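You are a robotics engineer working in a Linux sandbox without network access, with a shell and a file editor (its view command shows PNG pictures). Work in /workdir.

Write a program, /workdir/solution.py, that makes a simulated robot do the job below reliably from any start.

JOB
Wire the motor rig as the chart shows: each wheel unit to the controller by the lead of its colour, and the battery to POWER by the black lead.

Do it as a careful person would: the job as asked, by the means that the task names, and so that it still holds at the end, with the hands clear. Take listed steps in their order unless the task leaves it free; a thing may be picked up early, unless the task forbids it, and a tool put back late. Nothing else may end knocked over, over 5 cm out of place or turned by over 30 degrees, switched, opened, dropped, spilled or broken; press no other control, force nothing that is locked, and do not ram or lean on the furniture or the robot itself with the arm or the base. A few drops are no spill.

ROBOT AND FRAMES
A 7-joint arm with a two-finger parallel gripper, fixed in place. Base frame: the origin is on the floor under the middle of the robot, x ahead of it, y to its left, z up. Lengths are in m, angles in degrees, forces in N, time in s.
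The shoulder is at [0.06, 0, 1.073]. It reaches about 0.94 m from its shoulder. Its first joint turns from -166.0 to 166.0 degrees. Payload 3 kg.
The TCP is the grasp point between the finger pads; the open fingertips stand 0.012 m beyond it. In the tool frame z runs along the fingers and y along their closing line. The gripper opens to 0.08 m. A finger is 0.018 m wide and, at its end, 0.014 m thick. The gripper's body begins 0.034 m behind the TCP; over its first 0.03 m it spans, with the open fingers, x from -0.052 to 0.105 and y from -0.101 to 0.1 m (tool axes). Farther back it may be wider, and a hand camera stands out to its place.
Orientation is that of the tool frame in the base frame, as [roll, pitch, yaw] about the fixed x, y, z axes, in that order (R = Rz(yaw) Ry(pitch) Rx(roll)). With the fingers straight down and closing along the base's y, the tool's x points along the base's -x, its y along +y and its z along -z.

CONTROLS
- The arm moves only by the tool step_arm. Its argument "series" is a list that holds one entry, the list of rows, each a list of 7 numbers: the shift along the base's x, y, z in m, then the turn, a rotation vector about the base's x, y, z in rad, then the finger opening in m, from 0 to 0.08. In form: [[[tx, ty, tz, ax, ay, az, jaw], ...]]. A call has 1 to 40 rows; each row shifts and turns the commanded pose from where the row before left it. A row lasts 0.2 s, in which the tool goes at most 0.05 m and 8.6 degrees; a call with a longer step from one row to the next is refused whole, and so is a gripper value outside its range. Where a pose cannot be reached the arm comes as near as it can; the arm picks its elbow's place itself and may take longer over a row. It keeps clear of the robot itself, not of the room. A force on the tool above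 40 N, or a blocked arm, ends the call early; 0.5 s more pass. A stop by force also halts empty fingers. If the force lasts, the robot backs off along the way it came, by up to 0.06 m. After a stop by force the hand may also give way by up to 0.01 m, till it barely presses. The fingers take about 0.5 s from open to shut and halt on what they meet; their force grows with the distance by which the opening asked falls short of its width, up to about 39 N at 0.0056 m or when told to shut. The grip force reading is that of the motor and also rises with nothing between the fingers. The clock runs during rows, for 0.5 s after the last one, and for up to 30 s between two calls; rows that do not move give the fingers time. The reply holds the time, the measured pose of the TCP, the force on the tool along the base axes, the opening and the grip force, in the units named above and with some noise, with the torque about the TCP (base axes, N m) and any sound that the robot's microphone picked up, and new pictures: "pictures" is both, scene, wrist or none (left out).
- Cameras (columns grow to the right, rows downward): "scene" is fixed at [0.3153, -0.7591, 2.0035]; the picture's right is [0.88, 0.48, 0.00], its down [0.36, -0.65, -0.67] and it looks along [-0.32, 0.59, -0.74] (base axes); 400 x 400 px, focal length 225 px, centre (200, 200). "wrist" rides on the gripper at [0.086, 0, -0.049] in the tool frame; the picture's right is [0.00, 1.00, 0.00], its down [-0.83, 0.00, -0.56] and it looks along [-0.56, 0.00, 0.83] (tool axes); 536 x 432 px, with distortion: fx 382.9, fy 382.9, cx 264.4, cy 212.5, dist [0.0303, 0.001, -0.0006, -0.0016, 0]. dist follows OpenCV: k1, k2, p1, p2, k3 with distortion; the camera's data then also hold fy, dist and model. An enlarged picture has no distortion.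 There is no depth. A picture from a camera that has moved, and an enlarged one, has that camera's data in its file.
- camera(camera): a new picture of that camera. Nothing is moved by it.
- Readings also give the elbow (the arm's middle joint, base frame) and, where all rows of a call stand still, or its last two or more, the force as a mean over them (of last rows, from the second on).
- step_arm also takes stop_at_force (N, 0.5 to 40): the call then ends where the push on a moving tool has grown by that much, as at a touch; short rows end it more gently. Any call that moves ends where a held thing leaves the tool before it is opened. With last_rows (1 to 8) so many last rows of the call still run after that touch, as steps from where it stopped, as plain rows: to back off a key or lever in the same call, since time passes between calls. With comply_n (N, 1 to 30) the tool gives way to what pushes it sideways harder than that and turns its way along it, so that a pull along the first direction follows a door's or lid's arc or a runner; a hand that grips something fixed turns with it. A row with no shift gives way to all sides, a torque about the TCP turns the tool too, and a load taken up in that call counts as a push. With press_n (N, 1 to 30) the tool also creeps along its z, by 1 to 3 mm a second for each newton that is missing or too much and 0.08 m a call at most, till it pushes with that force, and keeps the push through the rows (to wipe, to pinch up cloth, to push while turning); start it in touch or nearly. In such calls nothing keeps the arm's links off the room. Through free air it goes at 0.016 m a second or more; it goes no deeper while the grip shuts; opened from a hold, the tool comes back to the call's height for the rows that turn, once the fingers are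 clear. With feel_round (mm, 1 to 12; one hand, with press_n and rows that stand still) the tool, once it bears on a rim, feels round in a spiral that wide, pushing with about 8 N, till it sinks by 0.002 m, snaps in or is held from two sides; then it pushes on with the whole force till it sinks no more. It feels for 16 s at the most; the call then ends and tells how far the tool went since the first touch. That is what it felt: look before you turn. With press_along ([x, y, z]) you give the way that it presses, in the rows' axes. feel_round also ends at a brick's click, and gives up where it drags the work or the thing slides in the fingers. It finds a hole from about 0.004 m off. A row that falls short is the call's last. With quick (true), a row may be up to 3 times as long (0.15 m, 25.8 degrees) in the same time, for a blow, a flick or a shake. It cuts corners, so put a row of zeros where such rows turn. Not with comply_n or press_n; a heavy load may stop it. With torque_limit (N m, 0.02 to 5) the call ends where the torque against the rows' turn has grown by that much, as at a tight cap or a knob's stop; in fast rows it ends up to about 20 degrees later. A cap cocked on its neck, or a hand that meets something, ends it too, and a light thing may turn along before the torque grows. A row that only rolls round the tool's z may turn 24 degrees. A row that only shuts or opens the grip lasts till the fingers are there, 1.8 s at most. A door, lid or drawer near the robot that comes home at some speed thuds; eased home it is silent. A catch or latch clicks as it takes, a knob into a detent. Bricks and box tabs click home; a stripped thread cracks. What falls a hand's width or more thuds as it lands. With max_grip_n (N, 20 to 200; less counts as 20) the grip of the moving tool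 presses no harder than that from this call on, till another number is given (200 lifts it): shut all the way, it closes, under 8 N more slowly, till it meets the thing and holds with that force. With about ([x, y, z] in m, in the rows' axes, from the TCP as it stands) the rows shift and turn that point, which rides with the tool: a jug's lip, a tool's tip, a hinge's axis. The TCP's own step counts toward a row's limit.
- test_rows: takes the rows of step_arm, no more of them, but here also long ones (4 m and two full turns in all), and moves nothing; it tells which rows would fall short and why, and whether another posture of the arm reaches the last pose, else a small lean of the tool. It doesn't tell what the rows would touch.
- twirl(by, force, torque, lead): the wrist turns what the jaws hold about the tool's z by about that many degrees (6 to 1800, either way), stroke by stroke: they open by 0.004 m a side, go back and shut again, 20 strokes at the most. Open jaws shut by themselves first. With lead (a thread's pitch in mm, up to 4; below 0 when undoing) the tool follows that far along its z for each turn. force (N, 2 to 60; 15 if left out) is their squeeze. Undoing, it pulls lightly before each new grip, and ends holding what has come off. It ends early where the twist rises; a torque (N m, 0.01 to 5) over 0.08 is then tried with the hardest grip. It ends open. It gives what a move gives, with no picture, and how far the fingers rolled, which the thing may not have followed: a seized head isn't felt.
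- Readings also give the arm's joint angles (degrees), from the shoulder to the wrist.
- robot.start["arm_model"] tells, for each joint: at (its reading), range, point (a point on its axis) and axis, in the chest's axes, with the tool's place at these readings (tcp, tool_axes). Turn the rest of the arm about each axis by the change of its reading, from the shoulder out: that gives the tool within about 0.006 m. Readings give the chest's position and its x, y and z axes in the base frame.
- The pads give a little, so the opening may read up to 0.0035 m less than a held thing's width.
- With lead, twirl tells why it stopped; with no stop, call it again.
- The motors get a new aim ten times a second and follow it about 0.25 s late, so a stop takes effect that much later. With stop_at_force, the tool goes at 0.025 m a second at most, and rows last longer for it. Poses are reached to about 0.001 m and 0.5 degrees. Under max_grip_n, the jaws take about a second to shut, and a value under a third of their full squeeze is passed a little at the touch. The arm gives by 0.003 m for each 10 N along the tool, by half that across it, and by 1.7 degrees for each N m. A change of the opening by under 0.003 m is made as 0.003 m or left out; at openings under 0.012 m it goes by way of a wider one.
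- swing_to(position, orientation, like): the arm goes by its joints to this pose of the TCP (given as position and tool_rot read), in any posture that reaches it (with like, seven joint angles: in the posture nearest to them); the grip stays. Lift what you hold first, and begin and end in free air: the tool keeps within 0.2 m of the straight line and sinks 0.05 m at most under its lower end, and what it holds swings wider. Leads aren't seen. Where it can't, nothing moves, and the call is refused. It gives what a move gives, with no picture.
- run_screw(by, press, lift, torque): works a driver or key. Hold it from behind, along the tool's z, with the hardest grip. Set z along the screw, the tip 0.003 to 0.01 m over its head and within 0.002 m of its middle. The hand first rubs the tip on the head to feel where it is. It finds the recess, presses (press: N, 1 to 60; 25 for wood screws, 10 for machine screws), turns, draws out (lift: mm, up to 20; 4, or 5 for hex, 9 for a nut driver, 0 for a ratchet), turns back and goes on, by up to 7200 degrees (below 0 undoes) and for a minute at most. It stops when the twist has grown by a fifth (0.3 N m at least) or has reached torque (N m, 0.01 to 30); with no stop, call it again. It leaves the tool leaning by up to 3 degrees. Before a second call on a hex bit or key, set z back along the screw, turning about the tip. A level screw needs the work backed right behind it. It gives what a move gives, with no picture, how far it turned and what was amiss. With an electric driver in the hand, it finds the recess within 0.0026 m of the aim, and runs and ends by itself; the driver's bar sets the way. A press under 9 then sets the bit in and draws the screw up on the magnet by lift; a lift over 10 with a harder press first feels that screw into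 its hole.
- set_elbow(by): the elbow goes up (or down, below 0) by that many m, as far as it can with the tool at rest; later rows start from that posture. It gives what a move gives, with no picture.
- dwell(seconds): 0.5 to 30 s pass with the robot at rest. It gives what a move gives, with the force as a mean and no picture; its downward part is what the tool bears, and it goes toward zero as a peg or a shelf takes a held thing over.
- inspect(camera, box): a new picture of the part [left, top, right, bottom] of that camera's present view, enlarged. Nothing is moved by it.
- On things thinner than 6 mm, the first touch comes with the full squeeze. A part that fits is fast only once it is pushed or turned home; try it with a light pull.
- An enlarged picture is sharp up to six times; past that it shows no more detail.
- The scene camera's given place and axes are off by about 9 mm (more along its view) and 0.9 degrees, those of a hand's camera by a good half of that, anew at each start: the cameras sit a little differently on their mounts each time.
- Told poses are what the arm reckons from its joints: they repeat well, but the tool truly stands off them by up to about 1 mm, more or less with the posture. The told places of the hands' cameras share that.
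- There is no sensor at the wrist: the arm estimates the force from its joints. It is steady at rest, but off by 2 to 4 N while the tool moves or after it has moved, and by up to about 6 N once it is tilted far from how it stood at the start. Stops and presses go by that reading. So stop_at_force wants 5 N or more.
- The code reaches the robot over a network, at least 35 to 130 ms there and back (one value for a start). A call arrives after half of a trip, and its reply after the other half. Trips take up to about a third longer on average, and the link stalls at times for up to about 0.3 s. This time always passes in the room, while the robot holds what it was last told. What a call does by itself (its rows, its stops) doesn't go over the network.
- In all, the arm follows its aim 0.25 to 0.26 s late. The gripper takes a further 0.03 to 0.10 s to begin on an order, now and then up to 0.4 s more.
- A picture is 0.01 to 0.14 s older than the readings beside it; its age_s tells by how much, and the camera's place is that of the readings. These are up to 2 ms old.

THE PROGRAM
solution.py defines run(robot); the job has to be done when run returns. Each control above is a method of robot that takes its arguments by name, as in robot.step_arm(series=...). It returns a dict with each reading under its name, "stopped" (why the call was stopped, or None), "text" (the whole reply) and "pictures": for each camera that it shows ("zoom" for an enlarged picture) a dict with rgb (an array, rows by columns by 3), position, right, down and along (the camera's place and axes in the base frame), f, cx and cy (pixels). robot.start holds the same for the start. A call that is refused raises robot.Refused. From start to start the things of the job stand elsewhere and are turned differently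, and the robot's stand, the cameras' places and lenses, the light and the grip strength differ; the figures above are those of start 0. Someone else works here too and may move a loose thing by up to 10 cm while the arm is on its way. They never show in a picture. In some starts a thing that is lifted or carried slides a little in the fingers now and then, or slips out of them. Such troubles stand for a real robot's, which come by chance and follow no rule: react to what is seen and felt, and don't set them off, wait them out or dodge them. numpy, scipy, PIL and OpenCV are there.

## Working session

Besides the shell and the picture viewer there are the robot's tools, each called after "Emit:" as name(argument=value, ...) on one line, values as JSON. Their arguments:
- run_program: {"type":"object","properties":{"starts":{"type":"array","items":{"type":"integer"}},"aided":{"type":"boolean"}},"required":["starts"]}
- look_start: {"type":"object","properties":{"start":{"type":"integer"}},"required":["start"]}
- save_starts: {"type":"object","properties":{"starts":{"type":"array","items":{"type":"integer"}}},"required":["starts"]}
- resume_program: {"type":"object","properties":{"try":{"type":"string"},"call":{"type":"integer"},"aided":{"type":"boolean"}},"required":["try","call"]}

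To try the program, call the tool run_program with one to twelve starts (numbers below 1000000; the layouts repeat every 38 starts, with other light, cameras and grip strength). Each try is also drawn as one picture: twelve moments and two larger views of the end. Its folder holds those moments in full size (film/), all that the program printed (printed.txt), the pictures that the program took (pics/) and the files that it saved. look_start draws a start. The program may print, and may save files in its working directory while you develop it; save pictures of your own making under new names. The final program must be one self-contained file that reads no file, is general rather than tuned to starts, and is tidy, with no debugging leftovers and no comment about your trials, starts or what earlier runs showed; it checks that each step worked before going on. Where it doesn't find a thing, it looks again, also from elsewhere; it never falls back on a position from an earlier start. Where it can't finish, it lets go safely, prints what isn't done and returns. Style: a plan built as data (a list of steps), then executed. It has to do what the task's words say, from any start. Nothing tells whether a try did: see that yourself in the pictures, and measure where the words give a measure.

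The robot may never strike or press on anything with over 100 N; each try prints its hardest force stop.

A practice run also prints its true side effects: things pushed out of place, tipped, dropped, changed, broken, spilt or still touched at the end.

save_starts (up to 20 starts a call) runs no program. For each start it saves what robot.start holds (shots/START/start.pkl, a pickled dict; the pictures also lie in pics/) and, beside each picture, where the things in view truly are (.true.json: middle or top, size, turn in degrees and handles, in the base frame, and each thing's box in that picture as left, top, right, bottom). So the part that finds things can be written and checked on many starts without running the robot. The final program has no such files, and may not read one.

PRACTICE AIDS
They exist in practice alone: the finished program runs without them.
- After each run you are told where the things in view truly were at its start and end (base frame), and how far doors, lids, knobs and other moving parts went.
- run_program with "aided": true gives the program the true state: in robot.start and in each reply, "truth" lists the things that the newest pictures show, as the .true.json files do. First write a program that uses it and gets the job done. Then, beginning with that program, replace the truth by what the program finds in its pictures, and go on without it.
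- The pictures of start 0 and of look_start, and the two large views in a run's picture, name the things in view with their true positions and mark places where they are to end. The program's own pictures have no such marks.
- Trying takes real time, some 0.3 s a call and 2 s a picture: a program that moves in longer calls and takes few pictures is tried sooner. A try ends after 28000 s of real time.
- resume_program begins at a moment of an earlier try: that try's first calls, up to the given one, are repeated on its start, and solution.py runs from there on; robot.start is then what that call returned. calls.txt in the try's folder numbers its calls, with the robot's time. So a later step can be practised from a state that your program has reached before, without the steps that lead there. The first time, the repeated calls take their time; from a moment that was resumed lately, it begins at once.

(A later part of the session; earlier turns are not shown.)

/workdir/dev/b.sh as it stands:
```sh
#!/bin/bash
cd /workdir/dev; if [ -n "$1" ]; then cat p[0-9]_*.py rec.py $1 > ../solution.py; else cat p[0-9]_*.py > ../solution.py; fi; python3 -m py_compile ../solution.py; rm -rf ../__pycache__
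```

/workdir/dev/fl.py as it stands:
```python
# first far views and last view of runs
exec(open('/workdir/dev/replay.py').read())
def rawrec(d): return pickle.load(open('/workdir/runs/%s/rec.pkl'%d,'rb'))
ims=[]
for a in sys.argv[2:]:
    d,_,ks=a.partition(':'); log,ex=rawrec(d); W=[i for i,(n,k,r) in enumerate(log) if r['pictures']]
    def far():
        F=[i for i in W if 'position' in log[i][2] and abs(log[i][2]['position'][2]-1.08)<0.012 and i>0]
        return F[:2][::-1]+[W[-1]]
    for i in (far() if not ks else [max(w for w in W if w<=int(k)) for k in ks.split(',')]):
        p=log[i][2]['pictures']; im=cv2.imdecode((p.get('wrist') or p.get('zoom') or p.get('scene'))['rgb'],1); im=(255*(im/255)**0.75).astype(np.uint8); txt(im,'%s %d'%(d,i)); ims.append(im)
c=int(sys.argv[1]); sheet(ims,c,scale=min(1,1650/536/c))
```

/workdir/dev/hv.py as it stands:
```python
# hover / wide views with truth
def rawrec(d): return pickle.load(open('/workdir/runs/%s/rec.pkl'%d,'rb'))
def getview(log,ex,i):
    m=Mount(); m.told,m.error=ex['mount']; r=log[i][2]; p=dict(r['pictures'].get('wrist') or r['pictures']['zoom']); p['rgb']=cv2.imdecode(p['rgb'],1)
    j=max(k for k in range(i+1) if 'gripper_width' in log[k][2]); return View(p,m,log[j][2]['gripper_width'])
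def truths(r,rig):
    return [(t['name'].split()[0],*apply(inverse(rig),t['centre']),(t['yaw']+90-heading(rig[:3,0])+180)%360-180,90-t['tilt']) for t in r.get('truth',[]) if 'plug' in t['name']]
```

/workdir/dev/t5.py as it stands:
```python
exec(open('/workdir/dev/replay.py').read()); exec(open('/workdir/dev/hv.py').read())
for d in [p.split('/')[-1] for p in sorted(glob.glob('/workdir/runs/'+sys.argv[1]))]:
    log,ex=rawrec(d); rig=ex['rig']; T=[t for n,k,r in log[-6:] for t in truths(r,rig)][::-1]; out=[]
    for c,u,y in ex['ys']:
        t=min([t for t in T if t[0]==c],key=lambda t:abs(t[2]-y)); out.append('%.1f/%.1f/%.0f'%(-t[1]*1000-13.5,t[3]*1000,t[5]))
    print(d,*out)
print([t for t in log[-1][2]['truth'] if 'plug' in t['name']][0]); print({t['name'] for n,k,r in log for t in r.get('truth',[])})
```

Emit:
run_program(starts=[90,77,80,82,83,84,85,89,92,94,114,117], aided=true)

```text
start 90: the program ran to its end; ended at 372 s after 196 calls; force stops 0; side effects: none; picture: runs/024_start90/film.png
truly, at the start (base frame, m): black power lead middle [0.604, 0.289, 0.743]; black power plug middle [0.722, 0.352, 0.747], turned -40.0 degrees
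truly, at the end (base frame, m): red motor lead middle [0.379, 0.572, 0.758]; red motor plug middle [0.423, 0.699, 0.78], turned -45.0 degrees; red motor plug middle [0.498, 0.624, 0.78], turned -45.0 degrees; green motor lead middle [0.517, 0.441, 0.758]; green motor plug middle [0.531, 0.591, 0.78], turned -45.0 degrees; green motor plug middle [0.67, 0.451, 0.78], turned -45.0 degrees; blue motor lead middle [0.387, 0.593, 0.764]; blue motor plug middle [0.352, 0.77, 0.78], turned -45.0 degrees; blue motor plug middle [0.563, 0.559, 0.78], turned -45.0 degrees; black power lead middle [0.59, 0.371, 0.759]; black power plug middle [0.596, 0.527, 0.78], turned -45.0 degrees; black power plug middle [0.749, 0.374, 0.78], turned -45.0 degrees
filled 8 50:aside | 1.0 0.8 1.0 0.8 0.8 0.5 -0.2 0.0

start 77: the program ran to its end; ended at 422 s after 209 calls; force stops 0; side effects: none; picture: runs/024_start77/film.png
truly, at the start (base frame, m): red motor lead middle [0.265, 0.38, 0.743]; green motor lead middle [0.337, 0.255, 0.744]; green motor plug middle [0.468, 0.277, 0.747], turned -52.0 degrees; blue motor lead middle [0.121, 0.436, 0.743]; black power lead middle [0.444, 0.228, 0.743]; black power plug middle [0.572, 0.268, 0.747], turned -51.0 degrees
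truly, at the end (base frame, m): red motor lead middle [0.307, 0.432, 0.757]; red motor plug middle [0.352, 0.558, 0.78], turned -45.0 degrees; red motor plug middle [0.427, 0.483, 0.78], turned -45.0 degrees; green motor lead middle [0.447, 0.299, 0.758]; green motor plug middle [0.46, 0.45, 0.78], turned -45.0 degrees; green motor plug middle [0.6, 0.31, 0.78], turned -45.0 degrees; blue motor lead middle [0.317, 0.451, 0.764]; blue motor plug middle [0.282, 0.628, 0.78], turned -45.0 degrees; blue motor plug middle [0.493, 0.418, 0.78], turned -45.0 degrees; black power lead middle [0.522, 0.227, 0.758]; black power plug middle [0.525, 0.385, 0.78], turned -45.0 degrees; black power plug middle [0.678, 0.232, 0.779], turned -45.0 degrees
filled 8 6:elbow 11:aside 65:aside | 0.8 0.5 0.8 0.5 0.8 0.8 0.2 1.0

start 80: the program ran to its end; ended at 367 s after 181 calls; force stops 0; side effects: none; picture: runs/024_start80/film.png
truly, at the start (base frame, m): red motor lead middle [0.278, 0.48, 0.743]; red motor plug middle [0.348, 0.594, 0.747], turned -54.0 degrees; red motor plug middle [0.408, 0.514, 0.747], turned -54.0 degrees; green motor lead middle [0.47, 0.326, 0.743]; green motor plug middle [0.481, 0.459, 0.747], turned -27.0 degrees; green motor plug middle [0.571, 0.414, 0.747], turned -27.0 degrees; blue motor lead middle [0.183, 0.632, 0.743]; blue motor plug middle [0.243, 0.752, 0.747], turned -49.0 degrees; blue motor plug middle [0.309, 0.677, 0.747], turned -49.0 degrees; black power lead middle [0.596, 0.185, 0.743]; black power plug middle [0.563, 0.315, 0.747], turned -8.0 degrees; black power plug middle [0.662, 0.301, 0.747], turned -8.0 degrees
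truly, at the end (base frame, m): red motor lead middle [0.308, 0.572, 0.758]; red motor plug middle [0.352, 0.699, 0.78], turned -45.0 degrees; red motor plug middle [0.427, 0.624, 0.78], turned -45.0 degrees; green motor lead middle [0.447, 0.441, 0.758]; green motor plug middle [0.46, 0.592, 0.78], turned -45.0 degrees; green motor plug middle [0.6, 0.452, 0.78], turned -45.0 degrees; blue motor lead middle [0.317, 0.593, 0.764]; blue motor plug middle [0.281, 0.77, 0.78], turned -45.0 degrees; blue motor plug middle [0.492, 0.559, 0.78], turned -45.0 degrees; black power lead middle [0.519, 0.371, 0.759]; black power plug middle [0.525, 0.527, 0.78], turned -45.0 degrees; black power plug middle [0.678, 0.374, 0.78], turned -45.0 degrees
filled 8 | 0.5 -0.5 0.5 0.5 0.0 0.0 0.2 1.0

start 82: the program ran to its end; ended at 450 s after 210 calls; force stops 0; side effects: none; picture: runs/024_start82/film.png
truly, at the start (base frame, m): red motor lead middle [0.346, 0.493, 0.743]; blue motor lead middle [0.224, 0.61, 0.743]; black power lead middle [0.406, 0.261, 0.742]; black power plug middle [0.467, 0.38, 0.747], turned -49.0 degrees; black power plug middle [0.533, 0.305, 0.747], turned -49.0 degrees
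truly, at the end (base frame, m): red motor lead middle [0.345, 0.536, 0.757]; red motor plug middle [0.388, 0.664, 0.78], turned -45.0 degrees; red motor plug middle [0.463, 0.589, 0.78], turned -45.0 degrees; green motor lead middle [0.477, 0.427, 0.779]; green motor plug middle [0.495, 0.556, 0.78], turned -45.0 degrees; green motor plug middle [0.635, 0.416, 0.78], turned -45.0 degrees; blue motor lead middle [0.352, 0.559, 0.762]; blue motor plug middle [0.317, 0.734, 0.78], turned -45.0 degrees; blue motor plug middle [0.528, 0.524, 0.78], turned -45.0 degrees; black power lead middle [0.555, 0.335, 0.758]; black power plug middle [0.561, 0.491, 0.78], turned -45.0 degrees; black power plug middle [0.713, 0.338, 0.78], turned -45.0 degrees
filled 8 50:aside 149:search3 155:plug has to be freed fro | 0.5 0.5 1.0 0.5 1.2 1.0 -0.8 1.5

start 83: the program ran to its end; ended at 362 s after 184 calls; force stops 0; side effects: none; picture: runs/024_start83/film.png
truly, at the start (base frame, m): red motor lead middle [0.235, 0.396, 0.743]; red motor plug middle [0.276, 0.539, 0.747], turned -23.0 degrees; red motor plug middle [0.336, 0.454, 0.747], turned -33.0 degrees; green motor lead middle [0.375, 0.351, 0.744]; green motor plug middle [0.425, 0.473, 0.747], turned -39.0 degrees; green motor plug middle [0.497, 0.407, 0.747], turned -48.0 degrees; blue motor lead middle [0.125, 0.569, 0.743]; blue motor plug middle [0.182, 0.69, 0.747], turned -47.0 degrees; blue motor plug middle [0.25, 0.617, 0.747], turned -47.0 degrees; black power lead middle [0.367, 0.297, 0.743]; black power plug middle [0.428, 0.416, 0.747], turned -47.0 degrees; black power plug middle [0.493, 0.341, 0.747], turned -49.0 degrees
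truly, at the end (base frame, m): red motor lead middle [0.273, 0.536, 0.758]; red motor plug middle [0.317, 0.664, 0.78], turned -45.0 degrees; red motor plug middle [0.392, 0.589, 0.78], turned -45.0 degrees; green motor lead middle [0.412, 0.405, 0.758]; green motor plug middle [0.425, 0.556, 0.78], turned -45.0 degrees; green motor plug middle [0.565, 0.416, 0.78], turned -45.0 degrees; blue motor lead middle [0.281, 0.557, 0.764]; blue motor plug middle [0.246, 0.734, 0.78], turned -45.0 degrees; blue motor plug middle [0.457, 0.524, 0.78], turned -45.0 degrees; black power lead middle [0.486, 0.333, 0.759]; black power plug middle [0.49, 0.491, 0.78], turned -45.0 degrees; black power plug middle [0.643, 0.339, 0.78], turned -45.0 degrees
filled 8 | 0.5 0.5 0.5 0.8 0.5 0.8 1.2 1.0

start 84: the program ran to its end; ended at 382 s after 193 calls; force stops 0; side effects: none; picture: runs/024_start84/film.png
truly, at the start (base frame, m): red motor lead middle [0.323, 0.414, 0.743]; green motor lead middle [0.485, 0.31, 0.743]; green motor plug middle [0.589, 0.393, 0.747], turned -30.0 degrees; blue motor lead middle [0.229, 0.589, 0.743]; black power lead middle [0.591, 0.145, 0.743]; black power plug middle [0.554, 0.274, 0.747], turned -6.0 degrees; black power plug middle [0.653, 0.263, 0.747], turned -6.0 degrees
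truly, at the end (base frame, m): red motor lead middle [0.344, 0.536, 0.758]; red motor plug middle [0.388, 0.664, 0.78], turned -45.0 degrees; red motor plug middle [0.463, 0.589, 0.78], turned -45.0 degrees; green motor lead middle [0.482, 0.406, 0.758]; green motor plug middle [0.495, 0.556, 0.78], turned -45.0 degrees; green motor plug middle [0.635, 0.416, 0.78], turned -45.0 degrees; blue motor lead middle [0.352, 0.558, 0.764]; blue motor plug middle [0.317, 0.734, 0.78], turned -45.0 degrees; blue motor plug middle [0.528, 0.524, 0.78], turned -45.0 degrees; black power lead middle [0.554, 0.336, 0.759]; black power plug middle [0.56, 0.491, 0.78], turned -45.0 degrees; black power plug middle [0.713, 0.339, 0.78], turned -45.0 degrees
filled 8 70:aside | 0.2 0.5 0.5 0.0 0.5 1.0 0.0 0.0

start 85: the program ran to its end; ended at 398 s after 195 calls; force stops 0; side effects: none; picture: runs/024_start85/film.png
truly, at the start (base frame, m): red motor lead middle [0.392, 0.41, 0.743]; red motor plug middle [0.475, 0.516, 0.747], turned -60.0 degrees; red motor plug middle [0.525, 0.429, 0.747], turned -60.0 degrees; green motor lead middle [0.584, 0.208, 0.743]; green motor plug middle [0.585, 0.342, 0.747], turned -22.0 degrees; green motor plug middle [0.677, 0.303, 0.747], turned -23.0 degrees; blue motor lead middle [0.269, 0.492, 0.743]; blue motor plug middle [0.316, 0.617, 0.747], turned -43.0 degrees; blue motor plug middle [0.389, 0.55, 0.747], turned -43.0 degrees; black power lead middle [0.531, 0.143, 0.743]; black power plug middle [0.535, 0.275, 0.747], turned -22.0 degrees; black power plug middle [0.627, 0.238, 0.747], turned -24.0 degrees
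truly, at the end (base frame, m): red motor lead middle [0.414, 0.466, 0.757]; red motor plug middle [0.458, 0.593, 0.78], turned -45.0 degrees; red motor plug middle [0.533, 0.518, 0.78], turned -45.0 degrees; green motor lead middle [0.551, 0.336, 0.759]; green motor plug middle [0.566, 0.486, 0.78], turned -45.0 degrees; green motor plug middle [0.706, 0.346, 0.78], turned -45.0 degrees; blue motor lead middle [0.423, 0.487, 0.763]; blue motor plug middle [0.388, 0.664, 0.78], turned -45.0 degrees; blue motor plug middle [0.598, 0.453, 0.78], turned -45.0 degrees; black power lead middle [0.627, 0.263, 0.759]; black power plug middle [0.631, 0.421, 0.78], turned -45.0 degrees; black power plug middle [0.784, 0.268, 0.78], turned -45.0 degrees
filled 8 114:aside | 0.2 0.8 0.8 0.0 0.2 0.5 0.2 0.0

start 89: the program ran to its end; ended at 371 s after 182 calls; force stops 0; side effects: none; picture: runs/024_start89/film.png
truly, at the start (base frame, m): red motor lead middle [0.181, 0.548, 0.744]; red motor plug middle [0.29, 0.639, 0.747], turned -84.0 degrees; red motor plug middle [0.3, 0.539, 0.747], turned -84.0 degrees; green motor lead middle [0.35, 0.383, 0.743]; green motor plug middle [0.402, 0.505, 0.747], turned -45.0 degrees; green motor plug middle [0.473, 0.435, 0.747], turned -45.0 degrees; blue motor lead middle [0.092, 0.48, 0.741]; blue motor plug middle [0.151, 0.6, 0.747], turned -48.0 degrees; blue motor plug middle [0.218, 0.525, 0.747], turned -48.0 degrees; black power lead middle [0.4, 0.254, 0.743]; black power plug middle [0.466, 0.37, 0.747], turned -52.0 degrees; black power plug middle [0.528, 0.292, 0.747], turned -52.0 degrees
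truly, at the end (base frame, m): red motor lead middle [0.262, 0.558, 0.759]; red motor plug middle [0.282, 0.699, 0.78], turned -45.0 degrees; red motor plug middle [0.357, 0.624, 0.78], turned -45.0 degrees; green motor lead middle [0.376, 0.441, 0.757]; green motor plug middle [0.389, 0.591, 0.78], turned -45.0 degrees; green motor plug middle [0.529, 0.451, 0.78], turned -45.0 degrees; blue motor lead middle [0.246, 0.595, 0.76]; blue motor plug middle [0.211, 0.77, 0.78], turned -45.0 degrees; blue motor plug middle [0.422, 0.559, 0.78], turned -45.0 degrees; black power lead middle [0.449, 0.371, 0.759]; black power plug middle [0.455, 0.527, 0.78], turned -45.0 degrees; black power plug middle [0.607, 0.374, 0.78], turned -45.0 degrees
filled 8 | -0.8 0.5 0.0 0.5 1.0 0.0 0.5 0.8

start 92: the program ran to its end; ended at 424 s after 207 calls; force stops 0; side effects: none; picture: runs/024_start92/film.png
truly, at the start (base frame, m): red motor lead middle [0.386, 0.347, 0.743]; green motor lead middle [0.533, 0.257, 0.743]; green motor plug middle [0.615, 0.361, 0.747], turned -16.0 degrees; blue motor lead middle [0.156, 0.503, 0.742]; black power lead middle [0.52, 0.177, 0.744]; black power plug middle [0.581, 0.295, 0.747], turned -49.0 degrees; black power plug middle [0.646, 0.219, 0.747], turned -49.0 degrees
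truly, at the end (base frame, m): red motor lead middle [0.378, 0.502, 0.758]; red motor plug middle [0.423, 0.628, 0.78], turned -45.0 degrees; red motor plug middle [0.498, 0.553, 0.78], turned -45.0 degrees; green motor lead middle [0.521, 0.367, 0.758]; green motor plug middle [0.531, 0.521, 0.78], turned -45.0 degrees; green motor plug middle [0.671, 0.381, 0.78], turned -45.0 degrees; blue motor lead middle [0.388, 0.523, 0.76]; blue motor plug middle [0.352, 0.699, 0.78], turned -45.0 degrees; blue motor plug middle [0.563, 0.488, 0.78], turned -45.0 degrees; black power lead middle [0.59, 0.3, 0.759]; black power plug middle [0.596, 0.456, 0.78], turned -45.0 degrees; black power plug middle [0.749, 0.303, 0.78], turned -45.0 degrees
filled 8 29:aside 83:aside 139:search2 | 0.0 0.0 0.5 0.5 0.5 0.0 -0.2 1.0

start 94: the program ran to its end; ended at 372 s after 182 calls; force stops 0; side effects: none; picture: runs/024_start94/film.png
truly, at the start (base frame, m): red motor lead middle [0.243, 0.441, 0.743]; red motor plug middle [0.305, 0.559, 0.747], turned -50.0 degrees; red motor plug middle [0.37, 0.483, 0.747], turned -50.0 degrees; green motor lead middle [0.34, 0.285, 0.743]; green motor plug middle [0.37, 0.415, 0.747], turned -35.0 degrees; green motor plug middle [0.452, 0.358, 0.747], turned -35.0 degrees; black power lead middle [0.287, 0.177, 0.737]; black power plug middle [0.353, 0.293, 0.747], turned -52.0 degrees; black power plug middle [0.415, 0.214, 0.747], turned -51.0 degrees
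truly, at the end (base frame, m): red motor lead middle [0.239, 0.5, 0.758]; red motor plug middle [0.282, 0.628, 0.78], turned -45.0 degrees; red motor plug middle [0.356, 0.553, 0.78], turned -45.0 degrees; green motor lead middle [0.375, 0.371, 0.758]; green motor plug middle [0.389, 0.521, 0.78], turned -45.0 degrees; green motor plug middle [0.529, 0.381, 0.78], turned -45.0 degrees; blue motor lead middle [0.245, 0.523, 0.764]; blue motor plug middle [0.211, 0.699, 0.78], turned -45.0 degrees; blue motor plug middle [0.422, 0.488, 0.78], turned -45.0 degrees; black power lead middle [0.45, 0.298, 0.759]; black power plug middle [0.454, 0.456, 0.78], turned -45.0 degrees; black power plug middle [0.607, 0.303, 0.78], turned -45.0 degrees
filled 8 | 0.2 0.8 0.5 0.8 0.2 0.8 -0.5 0.5

start 114: the program ran to its end; ended at 360 s after 177 calls; force stops 0; side effects: none; picture: runs/024_start114/film.png
truly, at the start (base frame, m): red motor lead middle [0.341, 0.488, 0.743]; red motor plug middle [0.393, 0.608, 0.747], turned -38.0 degrees; red motor plug middle [0.465, 0.543, 0.747], turned -48.0 degrees; green motor lead middle [0.43, 0.39, 0.743]; green motor plug middle [0.528, 0.48, 0.747], turned -66.0 degrees; green motor plug middle [0.564, 0.386, 0.747], turned -70.0 degrees; blue motor lead middle [0.234, 0.652, 0.743]; blue motor plug middle [0.365, 0.678, 0.747], turned -57.0 degrees; black power lead middle [0.578, 0.309, 0.743]; black power plug middle [0.648, 0.423, 0.747], turned -54.0 degrees; black power plug middle [0.707, 0.342, 0.747], turned -54.0 degrees
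truly, at the end (base frame, m): red motor lead middle [0.381, 0.57, 0.758]; red motor plug middle [0.423, 0.699, 0.78], turned -46.0 degrees; red motor plug middle [0.498, 0.624, 0.78], turned -45.0 degrees; green motor lead middle [0.517, 0.441, 0.758]; green motor plug middle [0.531, 0.591, 0.78], turned -45.0 degrees; green motor plug middle [0.671, 0.451, 0.78], turned -45.0 degrees; blue motor lead middle [0.387, 0.594, 0.764]; blue motor plug middle [0.352, 0.77, 0.78], turned -45.0 degrees; blue motor plug middle [0.563, 0.559, 0.78], turned -45.0 degrees; black power lead middle [0.59, 0.371, 0.759]; black power plug middle [0.596, 0.527, 0.78], turned -45.0 degrees; black power plug middle [0.749, 0.374, 0.78], turned -45.0 degrees
filled 8 | 0.5 0.5 0.5 0.2 0.8 0.8 0.2 0.2

start 117: the program ran to its end; ended at 368 s after 185 calls; force stops 0; side effects: none; picture: runs/024_start117/film.png
truly, at the start (base frame, m): red motor lead middle [0.309, 0.356, 0.743]; red motor plug middle [0.287, 0.488, 0.747], turned -13.0 degrees; red motor plug middle [0.385, 0.465, 0.747], turned -12.0 degrees; green motor lead middle [0.398, 0.274, 0.743]; green motor plug middle [0.462, 0.393, 0.747], turned -50.0 degrees; green motor plug middle [0.524, 0.315, 0.747], turned -51.0 degrees; blue motor lead middle [0.115, 0.461, 0.743]; blue motor plug middle [0.151, 0.59, 0.747], turned -38.0 degrees; blue motor plug middle [0.23, 0.529, 0.747], turned -38.0 degrees; black power lead middle [0.32, 0.254, 0.745]; black power plug middle [0.429, 0.337, 0.747], turned -71.0 degrees; black power plug middle [0.451, 0.239, 0.749], turned -74.0 degrees
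truly, at the end (base frame, m): red motor lead middle [0.272, 0.466, 0.757]; red motor plug middle [0.317, 0.593, 0.78], turned -45.0 degrees; red motor plug middle [0.392, 0.518, 0.78], turned -45.0 degrees; green motor lead middle [0.41, 0.337, 0.758]; green motor plug middle [0.424, 0.486, 0.78], turned -45.0 degrees; green motor plug middle [0.564, 0.346, 0.78], turned -45.0 degrees; blue motor lead middle [0.281, 0.487, 0.764]; blue motor plug middle [0.246, 0.664, 0.78], turned -45.0 degrees; blue motor plug middle [0.457, 0.453, 0.78], turned -45.0 degrees; black power lead middle [0.486, 0.263, 0.759]; black power plug middle [0.49, 0.421, 0.78], turned -45.0 degrees; black power plug middle [0.642, 0.268, 0.78], turned -45.0 degrees
filled 8 4:elbow | 0.2 0.0 0.5 0.0 -0.2 0.2 0.0 1.0
```

```bash
cd /workdir/dev; grep hold ../runs/024_start90/log.txt | cut -c1-130; grep -v '^\[[0-9]*\]        ' ../runs/024_start82/log.txt | grep 'CONN\|ASIDE\|saw\|red(' | cut -c1-190; grep -h heard ../runs/024_*/log.txt | head; python3 t5.py '024*' | tail -14; python3 fl.py 4 024_start82:3,147,149,155,163,210; bash b.sh; cd ..; python3 -m pyflakes solution.py 2>&1 | head; awk 'length>120{print FILENAME":"FNR": "length}' dev/p[0-9]_*.py
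```

```text
[18]   hold [ 1.08 -0.02 -9.97 -1.46 -0.09  0.1 ] err [-0.45  0.64  0.55] -1.7 yaw 0.0
[39]   hold [ 1.82 -0.03 -9.81 -1.75 -0.05 -0.07] err [ 0.23 -0.21  0.41] -1.8 yaw 0.0
[72]   hold [  2.31  -0.01 -10.64   0.93  -0.     0.09] err [-0.74  0.31  0.21] 0.8 yaw 0.0
[94]   hold [  2.22   0.07 -10.42  -2.25   0.07  -0.17] err [ 0.31  0.04 -0.03] -2.0 yaw 0.0
[115]   hold [  2.73  -0.2  -11.21   0.3   -0.1   -1.24] err [ 0.1  -0.2  -0.92] 0.2 yaw 0.0
[137]   hold [  1.95   0.03 -10.16  -1.61   0.01   0.11] err [-0.47 -0.29  0.17] -1.4 yaw 0.0
[158]   hold [  1.8    0.13 -10.34  -1.9   -0.09  -0.04] err [0.43 0.25 0.28] -0.3 yaw -1.0
[179]   hold [ 0.68 -0.06 -9.83  4.89  0.02 -0.23] err [-0.55 -0.07  0.94] -1.4 yaw 0.0
 red(-39.5 136.0 yaw 3 s0.92)(-39.4 35.9 yaw 4 s0.92) green(-88.8 -20.9 yaw -10 s0.92)(-67.6 76.9 yaw -10 s0.89) blue(-42.1 205.1 yaw 2 s0.94)(-43.3 305.1 yaw 4 s0.92) black(-164.2 -179.9 ya
[8] CONNECT black lead to the controller 0
[9]   saw black (-157.7 -80.2 yaw -4 s0.95) [-158.2  -80.4  -33.2   -4.     0. ] [-164.6 -180.1  -33.2   -4.     0. ]
[29] CONNECT black lead to the battery 0
[30]   saw black (-162.6 -182.6 yaw -22 s0.94) [-13.2 -68.4  -0.2  -0.    0. ] [-163.2 -182.9  -33.2  -22.     0. ]
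[50] ASIDE red lead to the controller 0
[51]   saw red (-39.0 36.1 yaw -0 s0.96) [-40.  136.6 -33.2  -0.    0. ] [-40.   36.2 -33.2  -0.    0. ]
[62] CONNECT green lead to the wheel unit 0
[63]   saw green (-94.3 -19.0 yaw -14 s0.96) [-68.3  77.3 -33.2 -12.    0. ] [-95.2 -18.9 -33.2 -14.    0. ]
[83] CONNECT green lead to the controller 0
[84]   saw green (-67.9 76.5 yaw 24 s0.93) [-69.   76.6 -33.2  24.    0. ] [ -14.  -173.8   -0.1   -0.     0. ]
[104] CONNECT blue lead to the controller 0
[105]   saw blue (-41.9 205.0 yaw 1 s0.96) (-46.5 301.5 yaw 1 R25 s0.64) [-44.1 304.9 -33.2   1.    0. ] [-42.8 204.5 -33.2   1.    0. ]
[125] CONNECT blue lead to the wheel unit 0
[126]   saw blue (-43.4 303.8 yaw 47 s0.93) [-44.1 303.5 -33.2  47.    0. ] [-13.2 -21.8  -0.2  -0.    0. ]
[146] CONNECT red lead to the controller 0
[147]   saw red (-188.0 -15.9 yaw -47 s0.95) [-188.6  -16.   -33.2  -47.     0. ]
[148]   saw red (-40.0 135.6 yaw 0 s0.95) (-188.0 -16.2 yaw -47 s0.92) [-40.7 135.9 -33.2  -0.    0. ] [-188.6  -16.   -33.2  -47.     0. ]
[149]   saw red (-40.0 136.0 yaw 0 s0.96) (-188.1 -16.0 yaw -47 s0.88) [-40.7 135.9 -33.2  -0.    0. ] [-188.6  -16.   -33.2  -47.     0. ]
[155] CONNECT red lead to the controller 1
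[163]   saw red (-66.9 69.7 yaw 1 s0.96) (-40.0 136.1 yaw -7 s0.96) [-40.7 135.9 -33.2  -7.    0. ] [-69.   69.5 -32.2   1.    3. ]
[183] CONNECT red lead to the wheel unit 0
[184]   saw red (-39.9 136.1 yaw -11 s0.96) [-40.7 135.9 -33.2 -11.    0. ] [-13.1  70.2  -0.2  -0.    0. ]
024_start114 0.7/-0.3/0 0.8/-0.3/0 0.7/-0.4/0 0.5/-0.4/0 0.6/-0.4/0 0.8/-0.3/0 -0.1/-0.4/0 -0.3/-0.4/0
024_start117 -1.0/1.2/0 -1.0/1.2/0 -0.9/1.2/0 -0.8/1.3/0 -0.9/1.2/0 -1.1/1.1/0 -1.6/1.3/0 -0.7/1.3/0
024_start77 -0.0/-0.3/0 -0.1/-0.4/0 0.0/-0.3/0 0.2/-0.2/0 -0.6/-0.3/0 -0.2/-0.5/0 0.1/-0.2/0 0.3/-1.1/-2
024_start80 0.3/0.3/0 0.1/0.3/0 -0.4/0.4/0 -0.0/0.6/0 0.4/0.4/0 -0.1/0.2/0 -0.2/0.5/0 0.2/0.7/0
024_start82 -0.4/-0.2/0 -0.4/-0.2/0 0.4/-0.2/0 0.5/-0.1/0 -0.3/-0.2/0 0.2/-0.2/0 -0.3/-0.2/0 0.6/-0.1/0
024_start83 -0.1/-0.3/0 -0.1/-0.2/0 -0.1/-0.3/0 -0.3/-0.4/0 -0.2/-0.3/0 0.7/-0.2/0 -0.2/-0.3/0 -1.0/-0.4/0
024_start84 -1.1/0.6/0 -1.1/0.5/0 -0.4/0.7/0 -0.3/0.8/0 -1.1/0.7/0 -0.4/0.4/0 -0.4/0.7/0 -1.0/0.9/0
024_start85 0.4/0.7/0 0.5/0.8/0 -0.4/0.7/0 -0.6/0.6/0 0.3/0.7/0 -0.1/0.9/0 -0.5/0.6/0 -0.7/0.5/0
024_start89 -0.2/0.1/0 -0.4/-0.1/0 0.6/0.1/0 0.8/0.4/0 -0.1/0.2/0 -0.5/-0.2/0 -0.7/0.3/0 0.3/0.5/0
024_start90 -0.2/-0.2/0 -0.2/-0.1/0 -0.2/-0.2/0 0.5/-0.3/0 -0.2/-0.3/0 -0.2/-0.1/1 -0.9/-0.3/0 -1.0/-0.4/1
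024_start92 -0.3/0.0/0 -0.3/-0.0/0 -0.9/0.0/0 -0.7/0.1/0 -0.2/0.1/0 -0.4/-0.0/0 -0.8/0.1/0 -0.6/0.1/0
024_start94 1.1/0.3/0 0.6/0.4/0 0.3/0.2/0 -0.0/-0.0/0 0.3/0.2/0 0.8/0.5/0 0.2/0.1/0 -0.2/-0.1/0
{'name': 'red motor plug', 'centre': [0.282, 0.628, 0.78], 'size': [0.02, 0.014, 0.045], 'yaw': -45.0, 'tilt': 90, 'foot_top_z': [0.773, 0.787]}
{'green motor plug', 'black power plug', 'wiring chart', 'blue motor lead', 'green motor lead', 'red motor plug', 'black power lead', 'red motor lead', 'blue motor plug'}
python3.13: No module named pyflakes
dev/p2_vision.py:291: 123
dev/p2_vision.py:311: 121
dev/p2_vision.py:331: 126
dev/p2_vision.py:454: 126
dev/p2_vision.py:481: 130
dev/p2_vision.py:484: 122
dev/p3_held.py:35: 123
dev/p3_held.py:38: 124
dev/p3_held.py:48: 127
dev/p3_held.py:59: 123
dev/p5_job.py:66: 121
```

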